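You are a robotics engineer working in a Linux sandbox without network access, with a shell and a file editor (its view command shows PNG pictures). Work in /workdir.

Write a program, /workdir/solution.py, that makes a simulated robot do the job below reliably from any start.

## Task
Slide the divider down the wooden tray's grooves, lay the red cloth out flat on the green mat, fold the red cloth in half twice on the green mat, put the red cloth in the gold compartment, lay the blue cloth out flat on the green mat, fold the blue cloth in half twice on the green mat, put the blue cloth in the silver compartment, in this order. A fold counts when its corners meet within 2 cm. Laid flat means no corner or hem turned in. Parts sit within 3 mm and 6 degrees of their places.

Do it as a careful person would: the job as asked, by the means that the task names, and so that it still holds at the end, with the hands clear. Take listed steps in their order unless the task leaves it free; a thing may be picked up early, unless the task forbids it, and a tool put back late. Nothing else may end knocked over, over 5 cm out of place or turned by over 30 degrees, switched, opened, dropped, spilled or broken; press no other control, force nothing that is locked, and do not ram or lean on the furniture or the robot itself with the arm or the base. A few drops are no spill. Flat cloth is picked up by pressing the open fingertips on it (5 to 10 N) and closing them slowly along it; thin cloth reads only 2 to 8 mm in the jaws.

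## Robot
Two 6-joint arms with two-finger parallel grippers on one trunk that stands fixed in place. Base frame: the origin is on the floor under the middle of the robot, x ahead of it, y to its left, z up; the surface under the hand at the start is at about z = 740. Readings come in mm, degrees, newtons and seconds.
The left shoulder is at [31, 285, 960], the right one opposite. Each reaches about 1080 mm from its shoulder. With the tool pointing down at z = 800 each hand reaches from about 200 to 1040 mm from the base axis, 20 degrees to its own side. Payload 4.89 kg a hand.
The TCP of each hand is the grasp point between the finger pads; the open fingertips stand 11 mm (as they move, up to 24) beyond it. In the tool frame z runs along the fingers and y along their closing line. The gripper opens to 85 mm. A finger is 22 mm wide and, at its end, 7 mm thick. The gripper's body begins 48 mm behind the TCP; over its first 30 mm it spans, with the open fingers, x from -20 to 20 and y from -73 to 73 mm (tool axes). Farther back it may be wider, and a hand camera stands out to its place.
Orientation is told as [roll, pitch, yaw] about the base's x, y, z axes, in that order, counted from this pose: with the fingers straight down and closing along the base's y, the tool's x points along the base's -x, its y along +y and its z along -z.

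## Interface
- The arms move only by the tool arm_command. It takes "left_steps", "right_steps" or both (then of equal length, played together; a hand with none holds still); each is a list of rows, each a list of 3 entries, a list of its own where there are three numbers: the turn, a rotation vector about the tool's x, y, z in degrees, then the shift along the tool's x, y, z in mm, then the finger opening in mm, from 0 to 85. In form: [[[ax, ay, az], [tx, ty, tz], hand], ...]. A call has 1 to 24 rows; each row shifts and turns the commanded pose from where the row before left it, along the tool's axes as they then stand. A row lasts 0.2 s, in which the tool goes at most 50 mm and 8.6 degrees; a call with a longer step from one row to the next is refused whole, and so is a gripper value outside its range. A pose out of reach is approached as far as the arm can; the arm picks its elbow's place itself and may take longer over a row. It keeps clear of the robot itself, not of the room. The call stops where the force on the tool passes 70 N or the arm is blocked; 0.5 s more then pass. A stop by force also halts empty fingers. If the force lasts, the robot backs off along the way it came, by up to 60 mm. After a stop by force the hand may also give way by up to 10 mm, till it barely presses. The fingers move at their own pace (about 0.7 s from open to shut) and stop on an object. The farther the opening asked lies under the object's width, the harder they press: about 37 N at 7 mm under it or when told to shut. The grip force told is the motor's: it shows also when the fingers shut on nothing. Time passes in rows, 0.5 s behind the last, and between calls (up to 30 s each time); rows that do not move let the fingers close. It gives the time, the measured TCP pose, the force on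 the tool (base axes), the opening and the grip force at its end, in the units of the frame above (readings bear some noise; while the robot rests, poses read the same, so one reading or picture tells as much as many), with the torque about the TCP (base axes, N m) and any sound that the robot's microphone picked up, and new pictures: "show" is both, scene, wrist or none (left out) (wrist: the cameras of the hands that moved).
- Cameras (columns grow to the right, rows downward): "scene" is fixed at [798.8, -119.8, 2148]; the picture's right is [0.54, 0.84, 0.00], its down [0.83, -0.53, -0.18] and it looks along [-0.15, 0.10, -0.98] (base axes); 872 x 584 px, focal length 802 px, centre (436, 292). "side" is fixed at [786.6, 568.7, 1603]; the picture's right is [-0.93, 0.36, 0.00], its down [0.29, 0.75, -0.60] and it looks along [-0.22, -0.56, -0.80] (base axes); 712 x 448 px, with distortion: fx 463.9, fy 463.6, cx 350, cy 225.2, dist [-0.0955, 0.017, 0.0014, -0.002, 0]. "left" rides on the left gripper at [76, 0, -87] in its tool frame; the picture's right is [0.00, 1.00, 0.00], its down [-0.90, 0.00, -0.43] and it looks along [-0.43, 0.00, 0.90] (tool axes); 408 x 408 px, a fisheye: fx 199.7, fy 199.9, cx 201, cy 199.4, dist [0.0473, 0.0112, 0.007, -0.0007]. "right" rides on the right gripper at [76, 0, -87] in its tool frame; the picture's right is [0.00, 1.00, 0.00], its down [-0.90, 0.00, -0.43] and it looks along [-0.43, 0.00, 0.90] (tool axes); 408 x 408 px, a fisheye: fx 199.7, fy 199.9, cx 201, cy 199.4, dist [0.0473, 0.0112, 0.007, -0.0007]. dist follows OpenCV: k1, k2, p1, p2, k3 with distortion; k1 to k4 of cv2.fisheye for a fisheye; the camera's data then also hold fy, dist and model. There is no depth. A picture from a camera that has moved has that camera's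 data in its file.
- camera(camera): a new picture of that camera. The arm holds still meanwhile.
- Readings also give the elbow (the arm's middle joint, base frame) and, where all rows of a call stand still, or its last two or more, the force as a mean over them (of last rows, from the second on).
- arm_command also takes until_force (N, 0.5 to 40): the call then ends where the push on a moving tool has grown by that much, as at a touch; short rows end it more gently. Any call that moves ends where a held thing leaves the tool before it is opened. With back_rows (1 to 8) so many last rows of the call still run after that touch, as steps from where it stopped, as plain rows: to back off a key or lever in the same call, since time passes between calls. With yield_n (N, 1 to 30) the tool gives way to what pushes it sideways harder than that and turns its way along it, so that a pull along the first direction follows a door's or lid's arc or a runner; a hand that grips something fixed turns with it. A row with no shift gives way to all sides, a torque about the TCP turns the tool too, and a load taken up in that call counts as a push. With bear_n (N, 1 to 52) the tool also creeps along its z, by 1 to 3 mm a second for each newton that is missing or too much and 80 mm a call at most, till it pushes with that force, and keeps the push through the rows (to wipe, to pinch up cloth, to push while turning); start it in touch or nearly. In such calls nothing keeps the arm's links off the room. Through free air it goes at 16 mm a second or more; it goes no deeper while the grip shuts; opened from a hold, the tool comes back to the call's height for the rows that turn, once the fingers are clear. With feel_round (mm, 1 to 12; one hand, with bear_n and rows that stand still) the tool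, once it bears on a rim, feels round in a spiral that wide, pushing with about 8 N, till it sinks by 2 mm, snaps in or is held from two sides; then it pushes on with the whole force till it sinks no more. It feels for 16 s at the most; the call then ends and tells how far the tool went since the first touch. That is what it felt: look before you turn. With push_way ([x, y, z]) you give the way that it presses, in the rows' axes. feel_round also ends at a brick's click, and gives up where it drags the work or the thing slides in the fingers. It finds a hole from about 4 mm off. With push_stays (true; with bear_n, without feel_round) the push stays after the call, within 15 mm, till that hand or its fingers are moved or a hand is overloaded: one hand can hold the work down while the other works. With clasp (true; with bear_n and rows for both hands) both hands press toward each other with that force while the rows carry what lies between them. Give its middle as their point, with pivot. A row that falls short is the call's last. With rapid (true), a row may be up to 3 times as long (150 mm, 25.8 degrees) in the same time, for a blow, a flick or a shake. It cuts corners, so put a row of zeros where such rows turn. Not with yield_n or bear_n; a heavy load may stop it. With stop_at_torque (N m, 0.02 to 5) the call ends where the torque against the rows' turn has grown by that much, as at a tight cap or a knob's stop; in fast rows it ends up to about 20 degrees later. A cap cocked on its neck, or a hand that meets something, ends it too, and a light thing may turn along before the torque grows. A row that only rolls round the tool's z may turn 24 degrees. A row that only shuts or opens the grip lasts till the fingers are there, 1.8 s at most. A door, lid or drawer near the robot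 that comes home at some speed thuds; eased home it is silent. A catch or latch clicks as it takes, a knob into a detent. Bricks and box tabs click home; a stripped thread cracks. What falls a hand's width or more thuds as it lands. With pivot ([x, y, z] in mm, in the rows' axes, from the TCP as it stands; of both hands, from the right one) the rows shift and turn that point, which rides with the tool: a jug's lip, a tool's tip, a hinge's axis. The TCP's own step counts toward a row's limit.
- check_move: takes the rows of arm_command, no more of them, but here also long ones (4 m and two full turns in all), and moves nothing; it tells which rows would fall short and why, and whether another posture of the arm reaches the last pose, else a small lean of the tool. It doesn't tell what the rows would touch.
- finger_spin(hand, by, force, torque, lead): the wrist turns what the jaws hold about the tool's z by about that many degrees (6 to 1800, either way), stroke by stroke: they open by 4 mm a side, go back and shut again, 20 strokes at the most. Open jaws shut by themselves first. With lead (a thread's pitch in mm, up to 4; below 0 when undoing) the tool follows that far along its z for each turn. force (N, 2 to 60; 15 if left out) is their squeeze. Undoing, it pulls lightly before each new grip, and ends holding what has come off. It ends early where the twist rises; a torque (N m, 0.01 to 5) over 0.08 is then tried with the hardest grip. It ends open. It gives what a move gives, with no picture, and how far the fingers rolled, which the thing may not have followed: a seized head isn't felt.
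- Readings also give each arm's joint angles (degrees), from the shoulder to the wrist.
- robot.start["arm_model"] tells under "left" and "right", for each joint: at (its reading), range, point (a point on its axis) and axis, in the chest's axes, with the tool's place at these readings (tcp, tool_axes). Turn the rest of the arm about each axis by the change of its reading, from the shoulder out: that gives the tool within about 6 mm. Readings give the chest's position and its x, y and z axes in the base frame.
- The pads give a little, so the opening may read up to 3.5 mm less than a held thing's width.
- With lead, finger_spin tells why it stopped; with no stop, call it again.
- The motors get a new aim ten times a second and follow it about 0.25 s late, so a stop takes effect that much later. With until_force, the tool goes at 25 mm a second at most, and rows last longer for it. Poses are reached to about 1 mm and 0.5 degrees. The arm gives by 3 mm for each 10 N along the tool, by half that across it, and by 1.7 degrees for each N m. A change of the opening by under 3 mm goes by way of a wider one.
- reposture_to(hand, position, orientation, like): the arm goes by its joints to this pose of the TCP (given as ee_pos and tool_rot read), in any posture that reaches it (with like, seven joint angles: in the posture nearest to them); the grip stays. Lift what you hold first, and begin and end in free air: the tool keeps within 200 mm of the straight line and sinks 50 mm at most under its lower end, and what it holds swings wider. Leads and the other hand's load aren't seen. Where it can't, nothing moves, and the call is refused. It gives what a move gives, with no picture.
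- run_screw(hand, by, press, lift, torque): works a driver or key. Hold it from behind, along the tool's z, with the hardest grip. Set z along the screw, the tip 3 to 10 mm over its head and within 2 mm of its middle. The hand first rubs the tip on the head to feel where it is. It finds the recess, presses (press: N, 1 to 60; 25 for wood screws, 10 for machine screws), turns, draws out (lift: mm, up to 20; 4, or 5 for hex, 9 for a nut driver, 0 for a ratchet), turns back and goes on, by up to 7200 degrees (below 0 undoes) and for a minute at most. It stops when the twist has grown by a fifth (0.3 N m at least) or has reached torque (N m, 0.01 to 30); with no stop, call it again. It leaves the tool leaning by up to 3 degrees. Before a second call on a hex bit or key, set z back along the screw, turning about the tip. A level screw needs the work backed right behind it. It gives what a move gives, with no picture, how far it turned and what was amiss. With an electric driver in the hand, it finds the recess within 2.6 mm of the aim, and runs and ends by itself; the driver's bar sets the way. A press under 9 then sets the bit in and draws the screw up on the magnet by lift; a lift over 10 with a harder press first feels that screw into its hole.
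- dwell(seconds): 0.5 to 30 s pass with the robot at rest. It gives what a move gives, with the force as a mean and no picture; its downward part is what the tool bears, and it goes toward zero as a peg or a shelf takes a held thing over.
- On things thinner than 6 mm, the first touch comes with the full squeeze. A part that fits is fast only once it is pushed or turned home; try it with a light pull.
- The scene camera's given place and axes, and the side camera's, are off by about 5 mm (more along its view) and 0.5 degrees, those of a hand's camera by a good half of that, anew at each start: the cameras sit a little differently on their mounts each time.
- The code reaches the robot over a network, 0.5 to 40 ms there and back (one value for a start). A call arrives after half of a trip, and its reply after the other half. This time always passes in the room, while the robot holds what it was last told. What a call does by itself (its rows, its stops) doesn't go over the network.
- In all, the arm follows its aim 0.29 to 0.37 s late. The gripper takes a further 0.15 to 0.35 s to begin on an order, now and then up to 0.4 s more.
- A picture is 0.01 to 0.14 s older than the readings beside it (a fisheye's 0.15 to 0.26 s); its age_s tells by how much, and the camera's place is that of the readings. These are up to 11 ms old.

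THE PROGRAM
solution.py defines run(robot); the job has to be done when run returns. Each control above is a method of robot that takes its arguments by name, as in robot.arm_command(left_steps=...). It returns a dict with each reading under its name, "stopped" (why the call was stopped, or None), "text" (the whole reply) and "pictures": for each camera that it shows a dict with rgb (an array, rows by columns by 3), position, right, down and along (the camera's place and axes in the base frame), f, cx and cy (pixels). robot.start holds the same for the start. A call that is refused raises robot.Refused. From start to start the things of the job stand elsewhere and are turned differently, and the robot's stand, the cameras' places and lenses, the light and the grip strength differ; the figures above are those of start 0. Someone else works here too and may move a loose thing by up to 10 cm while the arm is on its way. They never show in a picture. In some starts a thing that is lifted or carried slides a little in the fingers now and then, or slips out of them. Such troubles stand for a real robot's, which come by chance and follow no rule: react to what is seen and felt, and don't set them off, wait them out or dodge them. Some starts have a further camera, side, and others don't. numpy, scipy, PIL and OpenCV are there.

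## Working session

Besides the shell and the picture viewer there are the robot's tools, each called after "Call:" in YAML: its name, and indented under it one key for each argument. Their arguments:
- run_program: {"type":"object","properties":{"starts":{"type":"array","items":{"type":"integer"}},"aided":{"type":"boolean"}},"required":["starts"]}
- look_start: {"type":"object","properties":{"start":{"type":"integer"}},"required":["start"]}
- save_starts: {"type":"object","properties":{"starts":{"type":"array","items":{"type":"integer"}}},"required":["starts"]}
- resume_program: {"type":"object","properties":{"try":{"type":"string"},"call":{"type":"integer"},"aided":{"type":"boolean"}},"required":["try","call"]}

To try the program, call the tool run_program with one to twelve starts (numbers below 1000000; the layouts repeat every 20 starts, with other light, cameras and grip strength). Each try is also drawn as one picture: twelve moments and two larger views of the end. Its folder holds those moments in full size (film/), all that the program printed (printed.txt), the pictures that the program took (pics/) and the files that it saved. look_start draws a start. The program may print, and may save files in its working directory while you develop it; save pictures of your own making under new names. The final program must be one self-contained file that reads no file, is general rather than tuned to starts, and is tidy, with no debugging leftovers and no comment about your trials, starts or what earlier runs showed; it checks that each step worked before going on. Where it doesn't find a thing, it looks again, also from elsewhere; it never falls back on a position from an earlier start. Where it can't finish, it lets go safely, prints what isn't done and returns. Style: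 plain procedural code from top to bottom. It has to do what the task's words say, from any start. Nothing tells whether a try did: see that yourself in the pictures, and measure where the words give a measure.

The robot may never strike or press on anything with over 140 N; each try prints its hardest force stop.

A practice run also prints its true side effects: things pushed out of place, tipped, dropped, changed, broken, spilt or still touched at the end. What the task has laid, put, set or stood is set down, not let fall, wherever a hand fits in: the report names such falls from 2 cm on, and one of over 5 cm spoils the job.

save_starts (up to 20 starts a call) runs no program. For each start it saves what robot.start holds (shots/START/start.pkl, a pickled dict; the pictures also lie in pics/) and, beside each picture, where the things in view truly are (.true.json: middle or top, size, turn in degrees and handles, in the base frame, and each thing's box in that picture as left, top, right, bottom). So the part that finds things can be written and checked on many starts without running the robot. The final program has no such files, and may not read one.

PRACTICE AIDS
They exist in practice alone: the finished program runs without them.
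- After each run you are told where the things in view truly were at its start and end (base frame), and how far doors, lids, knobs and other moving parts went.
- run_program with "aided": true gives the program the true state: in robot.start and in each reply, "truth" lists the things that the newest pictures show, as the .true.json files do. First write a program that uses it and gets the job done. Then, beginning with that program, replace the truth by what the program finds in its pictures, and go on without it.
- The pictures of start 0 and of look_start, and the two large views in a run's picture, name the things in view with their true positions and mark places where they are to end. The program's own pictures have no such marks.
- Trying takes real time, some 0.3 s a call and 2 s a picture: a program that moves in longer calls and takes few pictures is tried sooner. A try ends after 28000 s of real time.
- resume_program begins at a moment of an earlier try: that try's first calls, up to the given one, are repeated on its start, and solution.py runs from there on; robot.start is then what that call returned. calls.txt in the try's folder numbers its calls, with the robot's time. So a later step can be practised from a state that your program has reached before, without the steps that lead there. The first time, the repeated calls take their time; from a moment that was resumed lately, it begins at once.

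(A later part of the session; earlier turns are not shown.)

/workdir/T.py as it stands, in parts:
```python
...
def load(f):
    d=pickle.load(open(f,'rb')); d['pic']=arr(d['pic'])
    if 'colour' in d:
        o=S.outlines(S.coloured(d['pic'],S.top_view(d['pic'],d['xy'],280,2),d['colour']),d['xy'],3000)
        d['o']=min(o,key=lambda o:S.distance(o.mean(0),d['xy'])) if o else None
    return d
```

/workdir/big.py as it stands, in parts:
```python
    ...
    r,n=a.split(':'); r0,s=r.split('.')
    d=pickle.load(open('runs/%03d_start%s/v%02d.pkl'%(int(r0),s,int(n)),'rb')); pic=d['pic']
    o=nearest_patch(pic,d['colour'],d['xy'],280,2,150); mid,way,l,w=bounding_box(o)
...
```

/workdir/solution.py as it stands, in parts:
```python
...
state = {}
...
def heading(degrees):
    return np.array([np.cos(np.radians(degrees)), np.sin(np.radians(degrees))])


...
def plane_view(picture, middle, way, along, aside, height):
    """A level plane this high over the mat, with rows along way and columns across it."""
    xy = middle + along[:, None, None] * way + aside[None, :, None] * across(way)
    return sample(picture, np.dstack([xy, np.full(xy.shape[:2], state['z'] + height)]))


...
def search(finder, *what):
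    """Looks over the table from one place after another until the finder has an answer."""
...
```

```bash
cd /workdir; ls runs | sed 's/_start.*//' | sort | uniq -c; ls runs/027_start24 | head -80; cat qm.py; cat ed.py; df -h . | tail -1; du -sh runs
```

```text
      1 002
      4 003
      3 004
      8 005
      1 006
      1 007
      9 008
     12 009
     12 010
      3 011
     12 012
     12 013
     12 014
     12 015
     12 016
      3 017
      4 018
     12 019
     12 020
     12 021
      1 022
     12 023
     12 024
     12 025
     12 026
     12 027
calls.txt
film.png
log.txt
printed.txt
s01_search_mat_in.pkl
s02_search_tray_in.pkl
s03_tray.pkl
s04_search_divider_in.pkl
s05_divider.pkl
s06_divider.pkl
s07_hover.pkl
s08_seated.pkl
s09_search_cloth_in.pkl
s10_landed.pkl
s11_pinched.pkl
s12_lifted.pkl
s13_hung.pkl
s14_landed.pkl
s15_landed.pkl
s16_pinched.pkl
s17_pinched.pkl
s18_pinched.pkl
s19_lifted.pkl
s20_hung.pkl
s21_landed.pkl
solution.py
v01.pkl
v01.png
v02.pkl
v02.png
v03.pkl
v03.png
v04.pkl
v04.png
v05.pkl
v05.png
v06.pkl
v06.png
v07.pkl
v07.png
v08.pkl
v08.png
v09.pkl
v09.png
v10.pkl
v10.png
v11.pkl
v11.png
v12.pkl
v12.png
v13.pkl
v13.png
v14.pkl
v14.png
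v15.pkl
v15.png
v16.pkl
v16.png
v17.pkl
v17.png
v18.pkl
v18.png
v19.pkl
v19.png
v20.pkl
v20.png
v21.pkl
v21.png
v22.pkl
v22.png
v23.pkl
v23.png
v24.pkl
v24.png
v25.pkl
v25.png
v26.pkl
v26.png
v27.pkl
v27.png
import sys,pickle,cv2,numpy as np,glob,re
exec(open('solution.py').read().split('def get_ready')[0])
# qm.py size cols tagregex globs : packets with spread and crease measures
size,cols=int(sys.argv[1]),int(sys.argv[2]); ims=[]; half=85
state['z']=741.0
def log(*a): pass
for g in sys.argv[4:]:
  for r in sorted(glob.glob('runs/'+g),key=lambda d:int(d.split('start')[1].split('_')[0])):
    for n,tag in re.findall(r'LOOK (\d+) (\w+)',open(r+'/log.txt').read()):
        if not re.fullmatch(sys.argv[3],tag): continue
        d=pickle.load(open(f'{r}/v{int(n):02d}.pkl','rb')); pic=d['pic']; h=12 if tag=='stowed' else 8
        o=nearest_patch(pic,d['colour'],d['xy'],280,h,160)
        if o is None: continue
        w,l,fl,ask=measures(o)
        if l>138 or fl>14: continue
        m,way=bounding_box(o)[:2]; th=wrap(angle_of(way),90)
        p=[o[np.argmax(o@heading(th+a))] for a in (15,75)]
        cm=crease_map(pic,d['xy'],d['colour'],h); c=(m-d['xy']+280).astype(int); cr=cm[c[0]-45:c[0]+46,c[1]-45:c[1]+46]
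        s=np.linspace(-half,half,size); im=plane_view(pic,m,heading(0),s,s,h)
        ms=coloured(pic,im,d['colour']); gg=im.sum(2); mean=gg[ms].mean()
        im=np.clip(im/np.maximum(gg,1)[...,None]*np.where(ms,360+2.2*(gg-mean)*360/mean,gg*330/np.median(gg)),0,255) if 0 else np.clip(im/np.maximum(gg,1)[...,None]*np.where(ms,360+2.2*(gg-mean)*360/mean,gg*330/np.median(gg))[...,None],0,255)
        im=im[:,:,::-1].astype(np.uint8).copy()
        for q in p: cv2.circle(im,tuple(int(v) for v in ((q-m)*size/2/half+size/2)[::-1]),4,(0,255,255),1)
        t=d['truth']
        cv2.putText(im,'%s.%s:%s t%s'%(r[6:8],r.split('start')[1],n,'%.0f'%(t['top_z']-741) if t else ''),(2,14),0,0.5,(0,255,255),1)
        cv2.putText(im,'d%.0f c%.1f/%.1f %.0fx%.0f f%.0f a%.0f'%(distance(*p),cr.max(),np.percentile(cr,10),w,l,fl,ask),(2,size-5),0,0.43,(255,255,255),1); ims.append((cr.max()-np.percentile(cr,10),im))
ims=[i for _,i in sorted(ims,key=lambda x:x[0])]
while len(ims)%cols: ims.append(np.zeros((size,size,3),np.uint8))
cv2.imwrite('pics/a.png',np.vstack([np.hstack(ims[i:i+cols]) for i in range(0,len(ims),cols)]))
import re
def sub(f,a,b,n=1):
    f='/workdir/src/'+f; s=open(f).read(); assert s.count(a)>=1,(f,a); assert n==0 or s.count(a)==n,(f,a,s.count(a)); open(f,'w').write(s.replace(a,b))
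def subfn(f,name,new):
    f='/workdir/src/'+f; s=open(f).read(); m=re.search(r'^def %s\(.*?(?=^def |^# -----|^[A-Z_]+ = |\Z)'%name,s,re.S|re.M); assert m,name
    open(f,'w').write(s[:m.start()]+(new.strip('\n')+'\n\n\n' if new else '')+s[m.end():])
/dev/vda        252G  6.2G   75G   8% /
4.4G	runs
```

```bash
cd /workdir; cat sw.py; cat qd.py; python3 qd.py '023_*' '024_*' '025_*' '026_*' '027_*'; python3 sw.py 200 '027_*'
```

```text
import sys,glob,pickle,cv2,numpy as np,re,os
exec(open('solution.py').read().split('def get_ready')[0])
# sw.py size globs : packet before stowing, further saved pictures, packet in the tray
size=int(sys.argv[1]); cells=[]; state['z']=741
def log(*a): pass
def raw(f,half=90,cy=185):
    im=pickle.load(open(f,'rb'))['pic']['rgb'][cy-half:cy+half,201-half:201+half,::-1]
    return cv2.resize((255*(im/255.)**0.65).astype(np.uint8),(size,size),interpolation=cv2.INTER_CUBIC)
def top(a,h):
    v=pickle.load(open(a,'rb')); s=np.linspace(-92,92,size)
    im=np.clip(plane_view(v['pic'],v['xy'],heading(0),s,s,h),0,255); return (255*(im/255.)**0.8)[:,:,::-1].astype(np.uint8).copy()
for g in sys.argv[2:]:
 for d in sorted(glob.glob('runs/'+g),key=lambda d:int(d.split('start')[1])):
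    S=sorted(glob.glob(d+'/s*.pkl'),key=lambda f:int(re.search(r'/s(\d+)',f)[1])); R=[f for f in S if 'raised' in f]; D=[f for f in S if 'lowered' in f]
    V=sorted(glob.glob(d+'/v*.pkl'),key=lambda f:int(re.search(r'/v(\d+)',f)[1])); T=[pickle.load(open(f,'rb'))['tag'] for f in V]; A=[i for i,t in enumerate(T) if t=='stowed' and T[i-1]=='again']
    for j,a in enumerate(A):
        r=np.hstack([top(V[a-1],8)]+[raw(X[j]) for X in (R,D) if X and j<len(X)]+[top(V[a],12)]); cv2.putText(r,'%s.%s:%d'%(d[6:8],d.split('start')[1],a+1),(2,14),0,0.5,(0,255,255),1); cells.append(r)
w=max(c.shape[1] for c in cells); cells=[np.pad(c,((0,0),(0,w-c.shape[1]),(0,0))) for c in cells]
n=max(1,1900//w)
while len(cells)%n: cells.append(np.zeros_like(cells[0]))
cv2.imwrite('pics/a.png',np.vstack([np.hstack(cells[i:i+n]) for i in range(0,len(cells),n)]))
import sys,pickle,cv2,numpy as np,glob,re
exec(open('solution.py').read().split('def get_ready')[0])
state['z']=741.0
def log(*a): pass
def meas(r,n,h):
    d=pickle.load(open(f'{r}/v{int(n):02d}.pkl','rb')); pic=d['pic']
    o=nearest_patch(pic,d['colour'],d['xy'],280,h,160)
    if o is None: return None
    w,l,fl,ask=measures(o); m,way=bounding_box(o)[:2]; th=wrap(angle_of(way),90)
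    p=[o[np.argmax(o@heading(th+a))] for a in (15,75)]
    q=[o[np.argmax(o@heading(th-a))] for a in (15,75)]
    return distance(*p),turned(p[0]-p[1],-th),distance(*q),w,l,fl,ask
for g in sys.argv[1:]:
  for r in sorted(glob.glob('runs/'+g),key=lambda d:(d[:8],int(d.split('start')[1].split('_')[0]))):
    txt=open(r+'/log.txt').read(); T=re.findall(r'LOOK (\d+) (\w+)',txt)
    for i,(n,tag) in enumerate(T):
        if tag=='stowed' and T[i-1][1]=='again':
            a,b=meas(r,T[i-1][0],8),meas(r,n,12)
            if a is None or b is None or a[4]>136 or a[5]>11: continue
            seg=txt[txt.index('LOOK %s '%T[i-1][0]):txt.index('LOOK %s '%n)]
            f=lambda a:'d%2.0f (%3.0f,%3.0f) e%2.0f %.0fx%.0f f%2.0f a%2.0f'%(a[0],*a[1],*a[2:])
            print('%-12s'%(r[6:8]+'.'+r.split('start')[1]+':'+n),f(a),' -> ',f(b),' '.join(re.findall(r'VARIANT (.*)',seg)+re.findall(r'PINCH (\[.*?\])',seg)))
23.0:36      d10 (  6, -7) e 3 126x128 f 2 a 9  ->  d19 (  9,-17) e 2 125x129 f 5 a 6 opening3 34 [2.9, 2.3]
23.2:10      d29 ( 26,-11) e 4 126x128 f 4 a 8  ->  d 3 (  2, -2) e20 124x129 f 5 a 9 opening3 34 [2.7, 3.8]
23.3:9       d16 ( 13, -9) e13 125x135 f 6 a 3  ->  d24 ( 21,-11) e19 129x133 f 7 a 3 opening3 34 [2.2, 2.9]
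23.6:17      d 3 (  2, -2) e 3 126x130 f 3 a 4  ->  d18 ( 16, -8) e35 125x136 f10 a 2 opening3 34 [3.5, 2.1]
23.7:10      d 3 (  2, -2) e 3 124x127 f 2 a 2  ->  d29 ( 21,-20) e15 126x129 f10 a 2 opening3 34 [4.1, 2.2]
23.7:27      d 4 (  3, -2) e 4 128x130 f 4 a 4  ->  d12 (  6,-10) e18 126x128 f 7 a 5 opening3 34 [2.9, 5.7]
23.8:15      d 9 (  7, -6) e 2 123x131 f 4 a 3  ->  d16 ( 13, -9) e18 123x133 f 8 a 9 opening3 34 [2.8, 3.2]
23.8:31      d22 ( 20,-10) e13 128x132 f 7 a 1  ->  d16 (  5,-15) e 2 122x128 f 5 a 0 opening3 34 [3.6, 2.6]
23.10:15     d 4 (  3, -3) e20 123x132 f 7 a10  ->  d 3 (  2, -2) e15 124x128 f 9 a12 opening3 34 [2.5, 6.3]
24.16:28     d25 ( 21,-15) e20 124x131 f 8 a 3  ->  d31 ( 28,-15) e21 124x129 f 9 a 3 opening3 34 [2.4, 1.9]
24.19:10     d 4 (  3, -3) e 3 126x129 f 6 a 4  ->  d21 ( 20, -7) e 5 123x126 f 7 a16 opening3 34 [6.7, 4.0]
24.21:13     d25 ( 19,-16) e 3 123x133 f 7 a 3  ->  d69 ( 40,-57) e48 134x141 f20 a35 opening3 34 [8.9, 1.9]
24.21:33     d 4 (  3, -3) e22 125x132 f 9 a 1  ->  d 3 (  2, -2) e22 124x127 f 5 a 2 opening3 34 [2.5, 2.5]
24.22:26     d27 ( 14,-23) e 6 126x128 f 8 a 4  ->  d23 ( 17,-16) e 8 123x127 f10 a 3 opening3 34 [2.8, 2.8]
24.23:16     d 3 (  2, -2) e15 123x131 f 7 a 3  ->  d30 ( 29, -9) e12 124x126 f 4 a 9 opening3 34 [2.9, 2.9]
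25.0:12      d26 ( 21,-15) e17 125x129 f 6 a 3  ->  d35 ( 30,-18) e 5 124x127 f 4 a 3 opening3 34 [2.3, 2.1]
25.7:24      d26 ( 16,-21) e 4 128x129 f 6 a 2  ->  d 2 (  2, -1) e56 127x137 f14 a13 opening3 34 [3.2, 2.0]
25.8:15      d42 ( 25,-33) e22 130x134 f11 a 1  ->  d50 ( 30,-40) e18 128x135 f12 a 9 opening3 34 [2.9, 2.3]
25.9:15      d11 ( 10, -4) e 3 121x129 f 4 a 9  ->  d12 (  9, -7) e 4 125x125 f 4 a 7 opening3 34 [2.4, 2.4]
25.10:14     d 2 (  1, -1) e 3 125x127 f 2 a 3  ->  d37 ( 34,-13) e31 127x131 f13 a 3 opening3 34 [8.5, 2.4]
25.11:11     d18 ( 14,-11) e 3 123x133 f 5 a 2  ->  d47 ( 39,-26) e 3 127x131 f12 a 9 opening3 34 [2.1, 2.4]
26.17:20     d26 ( 23,-11) e 3 122x131 f 9 a 2  ->  d56 ( 45,-34) e27 117x147 f14 a 3 [2.4, 2.2]
26.21:12     d 4 (  3, -3) e 2 126x128 f 2 a 7  ->  d17 ( 15, -9) e19 125x126 f 5 a 3 [3.3, 2.9]
27.25:11     d18 (  7,-17) e19 125x130 f 9 a 4  ->  d26 ( 10,-23) e20 126x129 f11 a 8 [2.4, 2.4]
27.27:12     d 4 (  3, -2) e19 128x129 f 4 a 4  ->  d29 ( 12,-26) e35 121x131 f 6 a 1 [2.9, 1.8]
27.27:29     d 4 (  3, -3) e 3 127x129 f 2 a 8  ->  d 3 (  2, -2) e36 125x126 f 9 a 4 [3.2, 2.5]
27.28:14     d27 ( 11,-25) e 2 127x127 f 5 a 1  ->  d31 ( 15,-27) e 2 125x129 f10 a 1 [2.6, 2.2]
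27.28:43     d28 ( 26,-11) e 3 128x131 f 6 a 3  ->  d24 ( 22,-10) e 2 123x129 f 5 a 0 [2.9, 2.9]
27.31:13     d23 ( 16,-17) e21 129x129 f10 a10  ->  d41 ( 21,-35) e19 119x133 f10 a12 [2.8, 3.0]
27.32:18     d12 (  6,-11) e 3 123x127 f 3 a 0  ->  d 5 (  4, -3) e46 118x122 f12 a 1 [2.8, 2.5]
27.32:45     d36 ( 30,-20) e 4 127x130 f 9 a 5  ->  d61 ( 32,-52) e 8 127x127 f16 a28 [1.9, 2.3]
27.33:10     d29 ( 19,-22) e17 128x131 f11 a 2  ->  d22 ( 20,-11) e 4 122x129 f 6 a 1 [2.8, 2.3]
27.33:23     d12 (  9, -7) e 3 125x130 f 3 a 1  ->  d20 ( 17,-11) e 2 122x130 f 7 a 0 [2.7, 2.4]
27.34:19     d 4 (  3, -3) e 5 122x129 f 3 a 1  ->  d50 ( 42,-26) e 6 124x129 f10 a 9 [3.2, 2.6]
```

View /workdir/pics/a.png

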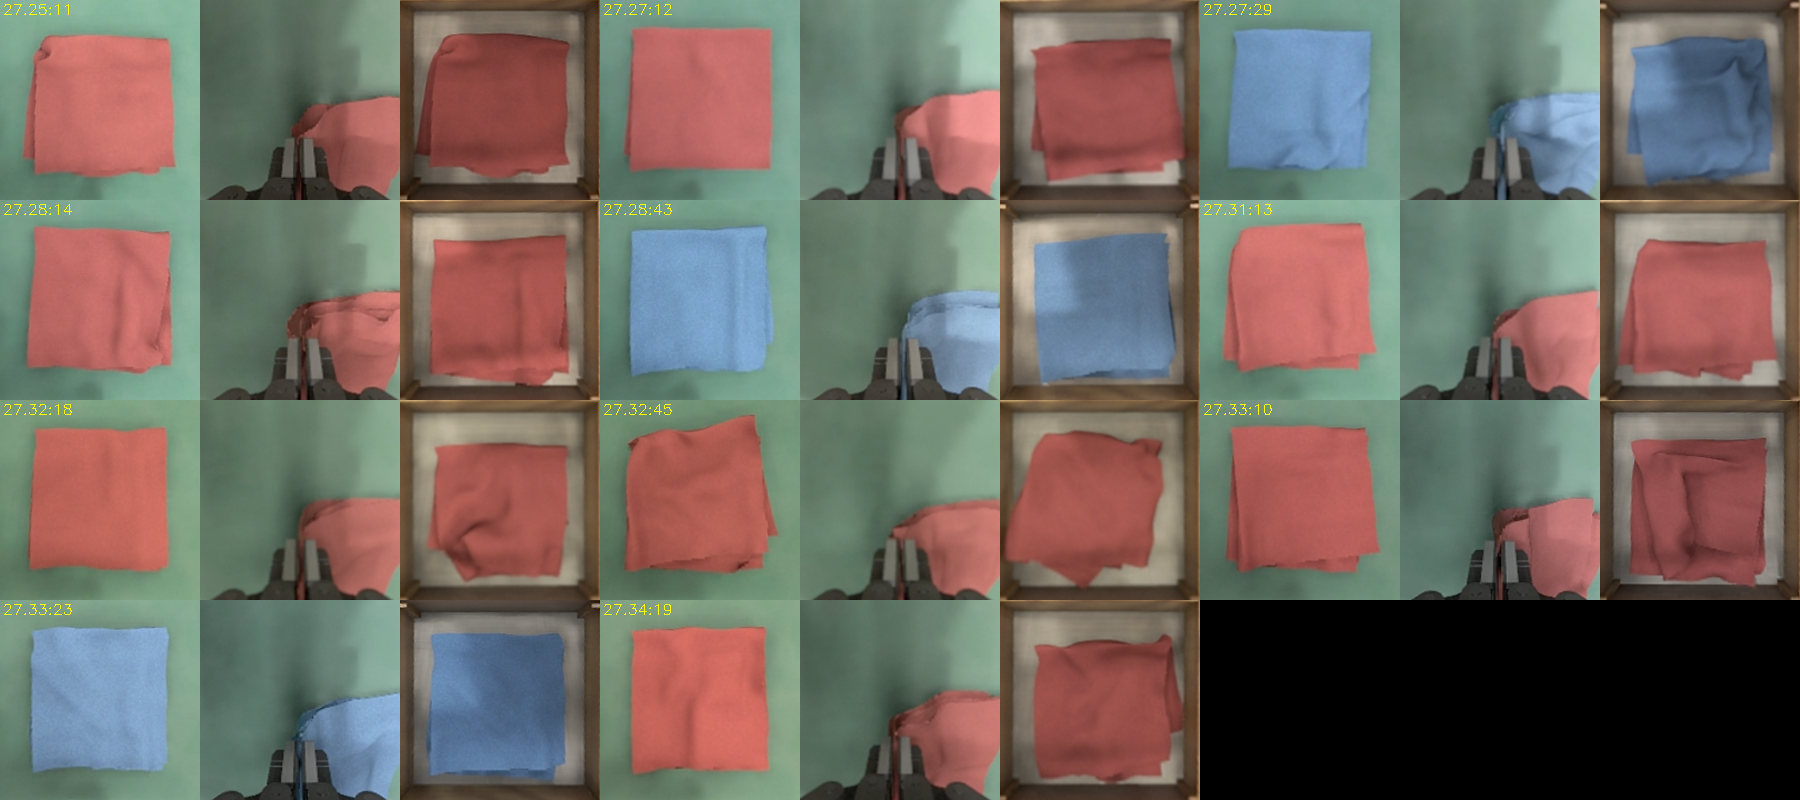

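```bash
cd /workdir; cat > ld.py <<'EOF'
import sys,glob,pickle,cv2,numpy as np,re,os
exec(open('solution.py').read().split('def get_ready')[0])
# ld.py size cols globs : second fold as landed (still held), as a top view
size=int(sys.argv[1]); cols=int(sys.argv[2]); cells=[]; state['z']=741
def log(*a): pass
for g in sys.argv[3:]:
 for d in sorted(glob.glob('runs/'+g),key=lambda d:int(d.split('start')[1])):
    S=sorted(glob.glob(d+'/s*.pkl'),key=lambda f:int(re.search(r'/s(\d+)',f)[1]))
    for i,f in enumerate(S):
        if 'landed' in f and 'hung' in S[i-1]:
            pic=pickle.load(open(f,'rb'))['pic']; s=np.linspace(-100,100,size)
            im=np.clip(plane_view(pic,np.array([614,15.]),heading(0),s,s,6),0,255); im=(255*(im/255.)**0.8)[:,:,::-1].astype(np.uint8).copy()
            raw=cv2.resize(pic['rgb'][:,:,::-1],(size,size))
            r=np.hstack([raw,im]); cv2.putText(r,'%s.%s:%s'%(d[6:8],d.split('start')[1],f.split('/')[-1][:3]),(2,14),0,0.5,(0,255,255),1); cells.append(r)
cells=cells[:24]
while len(cells)%cols: cells.append(np.zeros_like(cells[0]))
cv2.imwrite('pics/a.png',np.vstack([np.hstack(cells[i:i+cols]) for i in range(0,len(cells),cols)]))
EOF
python3 ld.py 230 4 '027_*'
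```

```text
(no output)
```

View /workdir/pics/a.png

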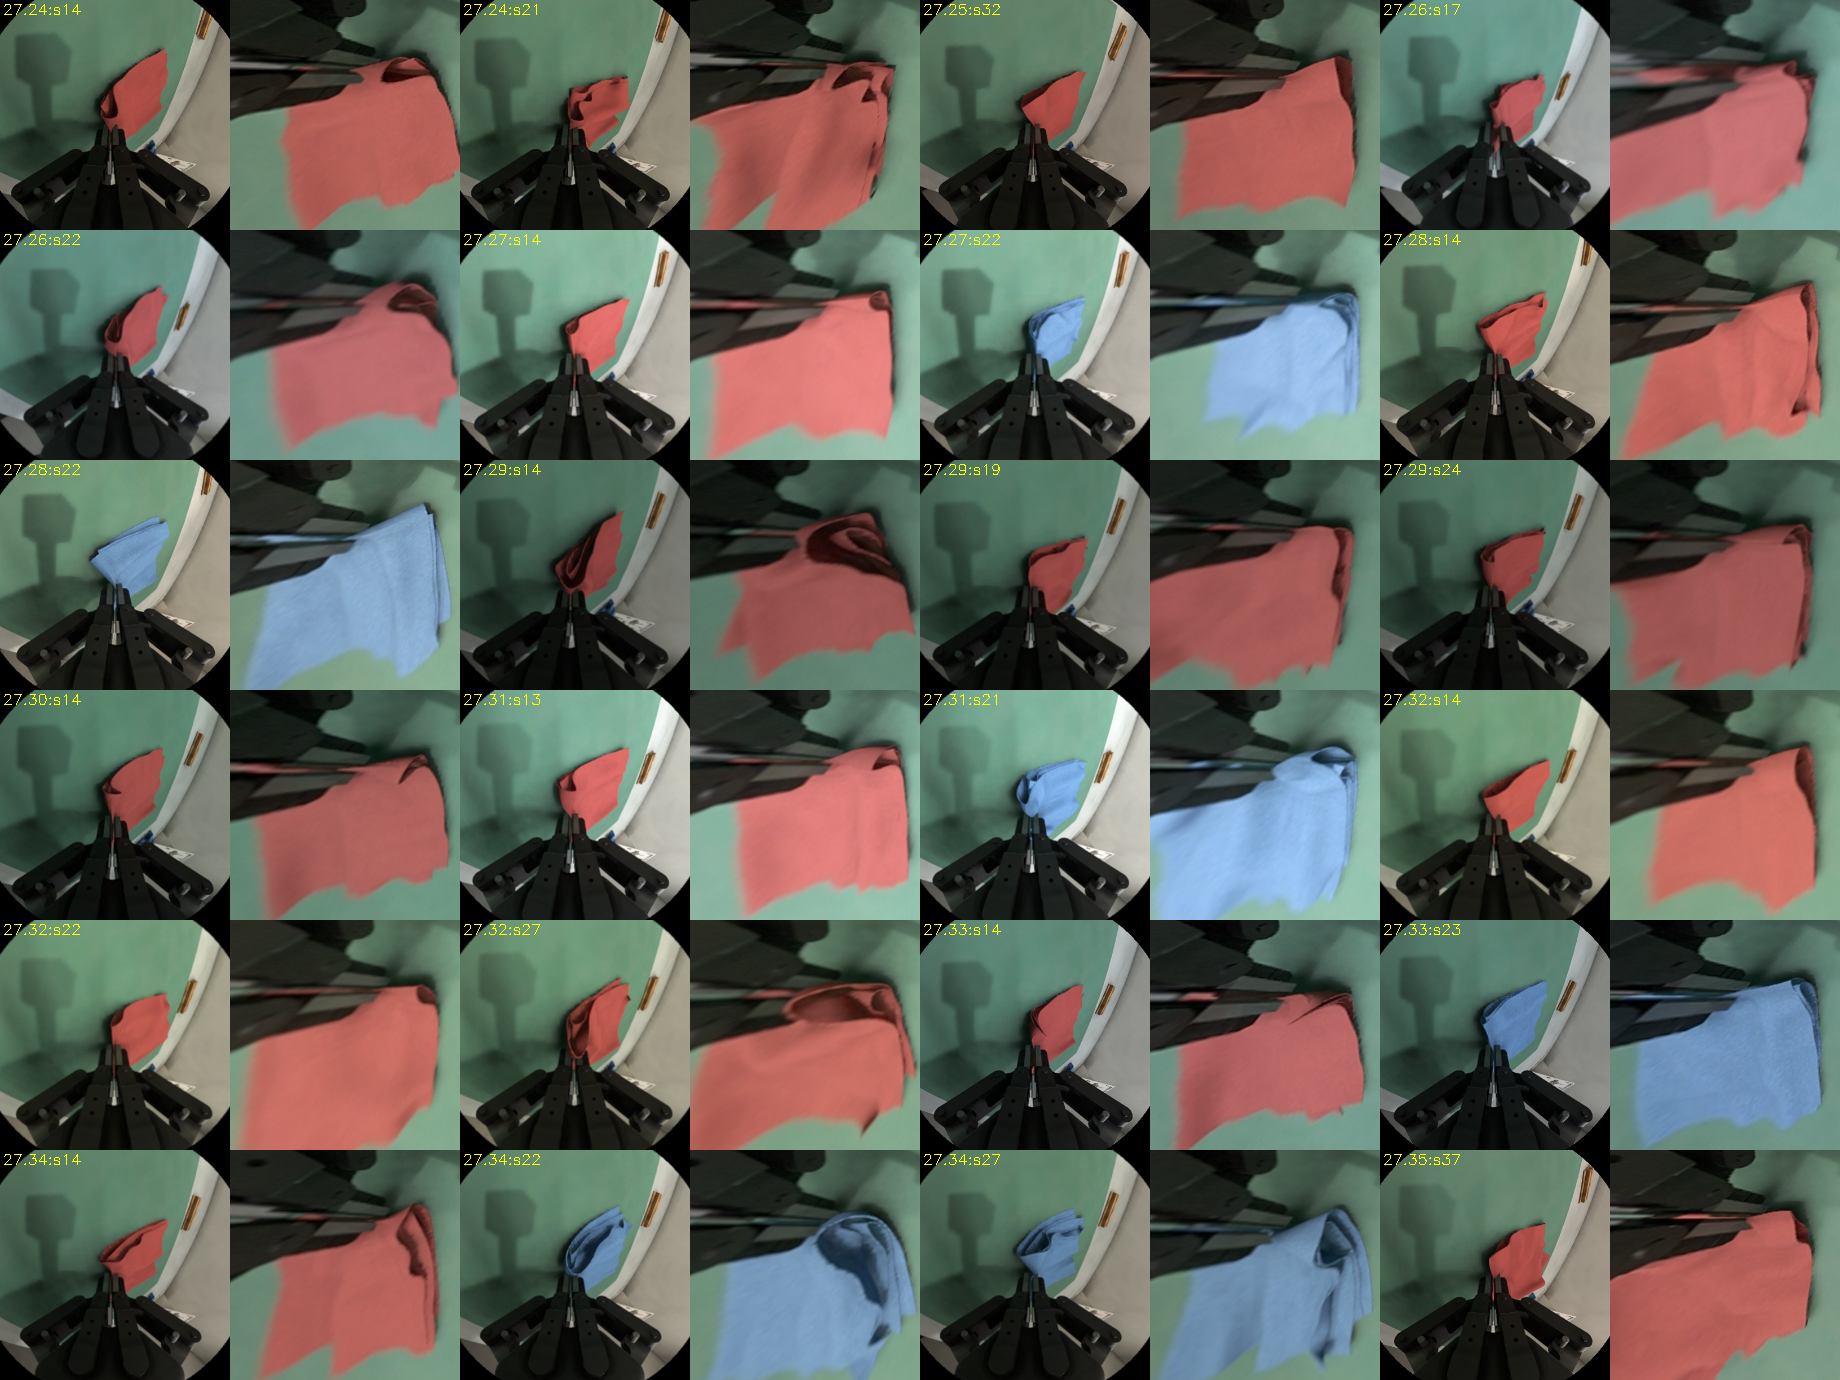

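```bash
cd /workdir; cat > sr.py <<'EOF'
import sys,glob,pickle,cv2,numpy as np,re,os
exec(open('solution.py').read().split('def get_ready')[0])
# sr.py size cols 27.27:12 ... : packet before, raised (zoomed), in tray
size=int(sys.argv[1]); cols=int(sys.argv[2]); cells=[]; state['z']=741
def log(*a): pass
def enh(im):
    im=im.astype(np.float32); b=cv2.GaussianBlur(im,(0,0),6); im=cv2.GaussianBlur(im,(0,0),0.7)
    return np.clip(255*(np.clip(b+1.8*(im-b),0,255)/255.)**0.75,0,255).astype(np.uint8)
def raw(f):
    im=pickle.load(open(f,'rb'))['pic']['rgb'][130:310,160:340,::-1]
    return enh(cv2.resize(im,(size,size),interpolation=cv2.INTER_CUBIC))
def top(a,h):
    v=pickle.load(open(a,'rb')); s=np.linspace(-88,88,size)
    return enh(np.clip(plane_view(v['pic'],v['xy'],heading(0),s,s,h),0,255)[:,:,::-1])
for w in sys.argv[3:]:
    r,s,n=map(int,re.split('[.:]',w)); d='runs/%03d_start%d'%(r,s)
    S=sorted(glob.glob(d+'/s*.pkl'),key=lambda f:int(re.search(r'/s(\d+)',f)[1])); R=[f for f in S if 'raised' in f]
    A=[int(k) for k,t in re.findall(r'LOOK (\d+) (\w+)',open(d+'/log.txt').read()) if t=='stowed']
    j=A.index(n)
    row=np.hstack([top('%s/v%02d.pkl'%(d,n-1),8),raw(R[j]) if j<len(R) else np.zeros((size,size,3),np.uint8),top('%s/v%02d.pkl'%(d,n),12)]).copy(); cv2.putText(row,w,(2,14),0,0.5,(0,255,255),1); cells.append(row)
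while len(cells)%cols: cells.append(np.zeros_like(cells[0]))
cv2.imwrite('pics/a.png',np.vstack([np.hstack(cells[i:i+cols]) for i in range(0,len(cells),cols)]))
EOF
ls runs/02[3-6]*/s*raised* | cut -d/ -f2 | sort | uniq -c | head -30; python3 sr.py 310 2 27.27:12 27.27:29 27.32:18 27.34:19 27.33:23 26.21:12 25.10:14 25.9:15 25.11:11 27.33:10
```

```text
      1 023_start0
      1 023_start10
      1 023_start2
      1 023_start3
      1 023_start6
      2 023_start7
      2 023_start8
      1 024_start16
      1 024_start19
      2 024_start21
      1 024_start22
      1 024_start23
      1 025_start0
      1 025_start10
      1 025_start11
      1 025_start2
      1 025_start3
      1 025_start4
      1 025_start6
      1 025_start7
      1 025_start8
      1 025_start9
      1 026_start12
      1 026_start13
      1 026_start15
      2 026_start16
      1 026_start17
      1 026_start18
      1 026_start19
      1 026_start20
```

View /workdir/pics/a.png

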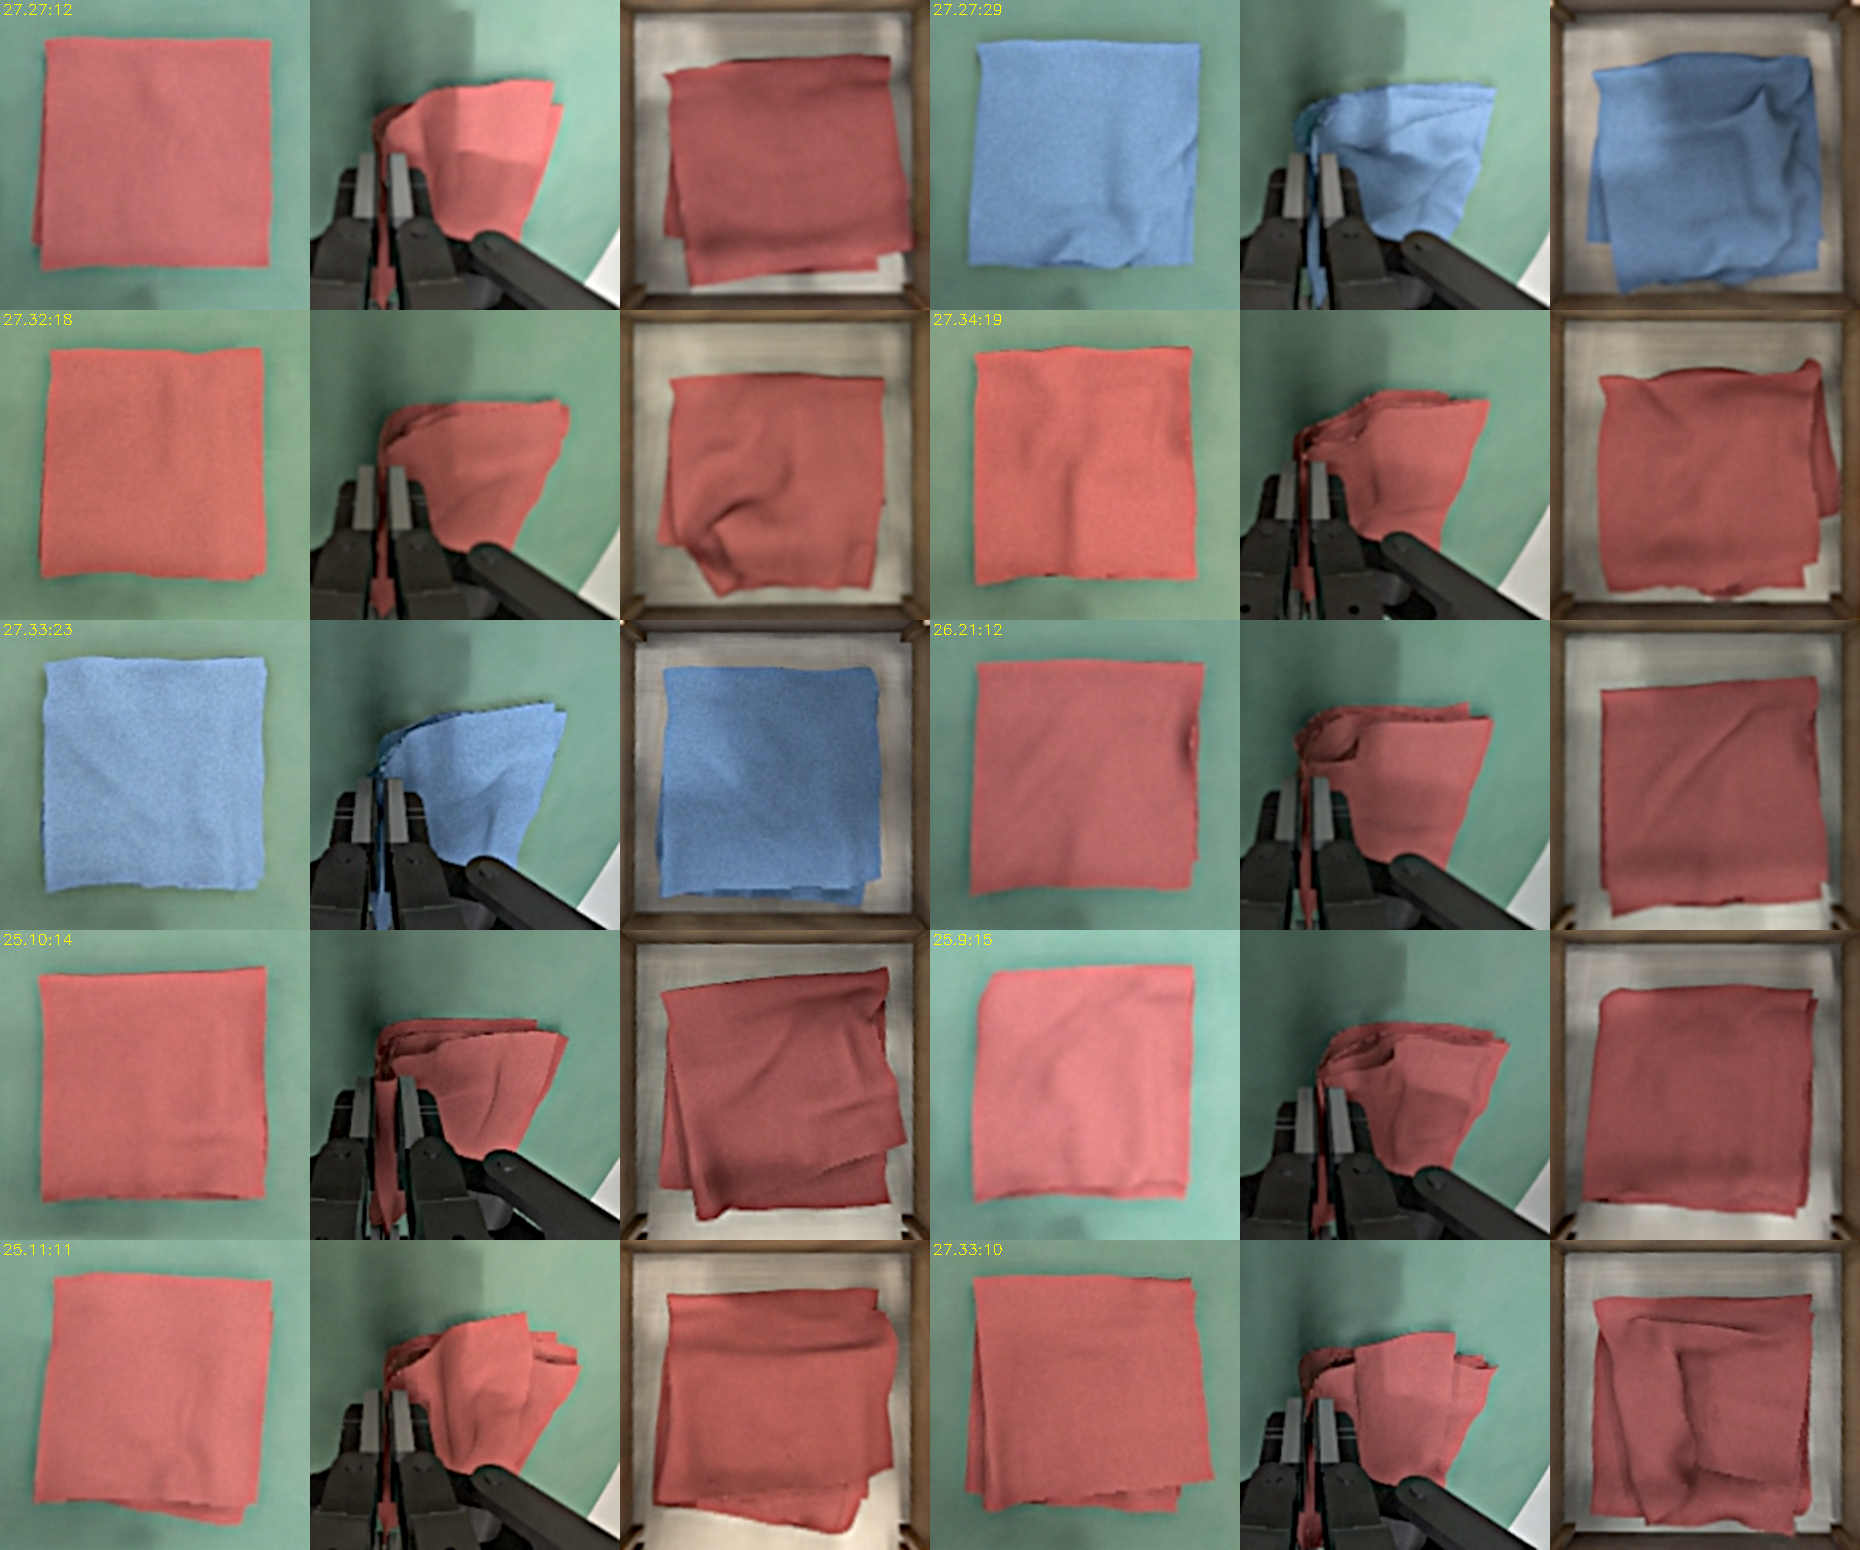

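```bash
cd /workdir; awk '/LOOK 11 /,/LOOK 12 /' runs/027_start27/log.txt | cut -c1-260
```

```text
 270.4 LOOK 11 again area 16550.2 box [135.0, 130.9] mid [619.6, 25.8] top 759.0
 270.4 MEASURES 128.0 129.4 stray [0.5, 4.2, 1.8, 1.2] blunt [1.2, 1.4, 4.8, 1.6] askew 4.8 sides [125.8, 128.5, 133.1, 127.5]
 274.0 move 13 real 3 | l e[-1, 0, -3] p[611.5, 287.0, 887.2] r[0, 0, -90] f[0, 0, 1] o85.1 g0 | r e[-1, 0, -5] p[519.1, -420.5, 995.1] r[0, 0, 45] f[0, 0, 0] o85.3 g0
 274.0 TRAY [613.0, 336.0] 0.301 [344.9, 174.6]
 274.0 STOW 0
 277.2 move 12 real 3 | l e[-1, 1, -4] p[567.2, 80.0, 807.8] r[3, -6, -91] f[0, -1, 0] o34.0 g0 | r e[0, -1, -5] p[566.3, -28.1, 807.4] r[-3, -16, 90] f[-1, 0, 0] o33.7 g0
 278.2 move 2 real 3 | l e[0, -1, 1] p[567.4, 78.9, 771.6] r[3, -6, -91] f[0, 0, 0] o34.0 g0 | r e[1, 0, 0] p[567.4, -27.7, 772.1] r[-3, -16, 90] f[0, 0, 0] o33.7 g0
 279.3 move 2 real 4 | l e[0, -1, -4] p[568.0, 78.2, 767.0] r[3, -6, -91] f[-1, 2, 3] o34.0 g0 | r e[1, 1, -4] p[567.3, -26.6, 767.9] r[-3, -16, 90] f[0, 0, 3] o33.7 g0
 280.3 move 2 real 4 | l e[0, 0, 0] p[568.1, 78.2, 766.7] r[3, -6, -91] f[-1, 0, 7] o34.6 g1 | r e[0, 0, 0] p[567.6, -26.5, 767.7] r[-3, -16, 90] f[-1, -3, 6] o34.3 g2
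 280.3 MOMENT [[[0.06, -0.03, 0.03], [-0.8, 0.5, 7.1]], [[-0.08, 0.22, 0.03], [-0.9, -2.6, 6.4]]]
 282.6 move 8 real 16 | l e[0, 0, 2] p[584.6, 77.6, 768.3] r[3, -6, -91] f[-2, -2, 8] o7.5 g12 | r e[0, 1, 1] p[584.3, -26.0, 768.6] r[-4, -16, 90] f[-2, 2, 6] o2.6 g40
 284.0 move 4 real 10 | l e[0, 0, -2] p[584.6, 77.8, 768.8] r[3, -6, -91] f[0, -2, 2] o7.5 g12 | r e[0, 0, -3] p[584.7, -26.3, 768.8] r[-4, -16, 90] f[-2, 0, 3] o1.8 g40
 285.7 move 2 real 12 | l e[0, 0, -3] p[584.8, 77.9, 768.6] r[3, -6, -91] f[-1, -1, 2] o6.8 g1
 287.4 move 2 real 12 | l e[0, 1, -3] p[584.4, 78.2, 768.7] r[3, -6, -91] f[0, -1, 3] o2.9 g37
 287.4 SQUEEZE 4.5 [[7.5, 11.7]] [[2.9, 36.8]]
 287.4 PINCH [2.9, 1.8] [37, 39]
 288.6 move 3 real 9 | l e[0, 1, -4] p[599.7, 77.2, 802.2] r[3, -6, -91] f[0, 0, -1] o2.9 g37 | r e[1, -1, -3] p[599.4, -27.1, 804.2] r[-3, -16, 90] f[1, 0, 0] o1.8 g40
 290.7 move 7 real 12 | l e[0, 0, -3] p[640.0, 74.9, 929.3] r[3, -6, -91] f[0, 0, 0] o2.9 g37 | r e[0, -1, -3] p[638.8, -28.3, 930.5] r[-3, -16, 90] f[0, 0, 0] o1.8 g40
 293.9 move 12 real 26 | l e[1, 0, -3] p[547.6, 384.8, 926.4] r[27, -5, -93] f[-1, -1, 0] o2.9 g37 | r e[0, -1, -4] p[547.0, 281.0, 926.4] r[-28, -14, 98] f[-1, 1, -1] o1.8 g40
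 296.0 move 7 real 14 | l e[1, 0, -4] p[615.8, 385.3, 909.3] r[31, -5, -93] f[0, -1, 1] o2.9 g36 | r e[0, -1, -4] p[616.4, 282.0, 909.9] r[-32, -14, 99] f[1, 1, 0] o1.8 g40
 299.6 move 15 real 27 | l e[0, -1, 1] p[489.8, 384.0, 783.1] r[7, -6, -90] f[0, -1, 1] o2.9 g37 | r e[0, -1, 2] p[490.5, 281.4, 785.1] r[-7, -16, 93] f[0, 0, 0] o1.8 g39
 302.3 move 10 real 10 | l e[0, -1, 1] p[467.7, 383.8, 883.3] r[7, -6, -90] f[-1, 0, 1] o23.5 g0 | r e[0, -1, 1] p[468.3, 281.1, 884.2] r[-7, -16, 92] f[1, 0, 0] o23.8 g0
 306.3 move 17 real 3 | l e[0, 0, 1] p[582.9, 335.2, 881.2] r[0, 0, 0] f[0, 0, 0] o85.1 g0 | r e[0, 0, 2] p[519.9, -420.0, 1001.8] r[0, 0, 45] f[0, -1, 0] o23.8 g0
 306.3 LOOK 12 stowed area 15822.0 box [142.0, 125.8] mid [535.0, 340.9] top 773.0
```

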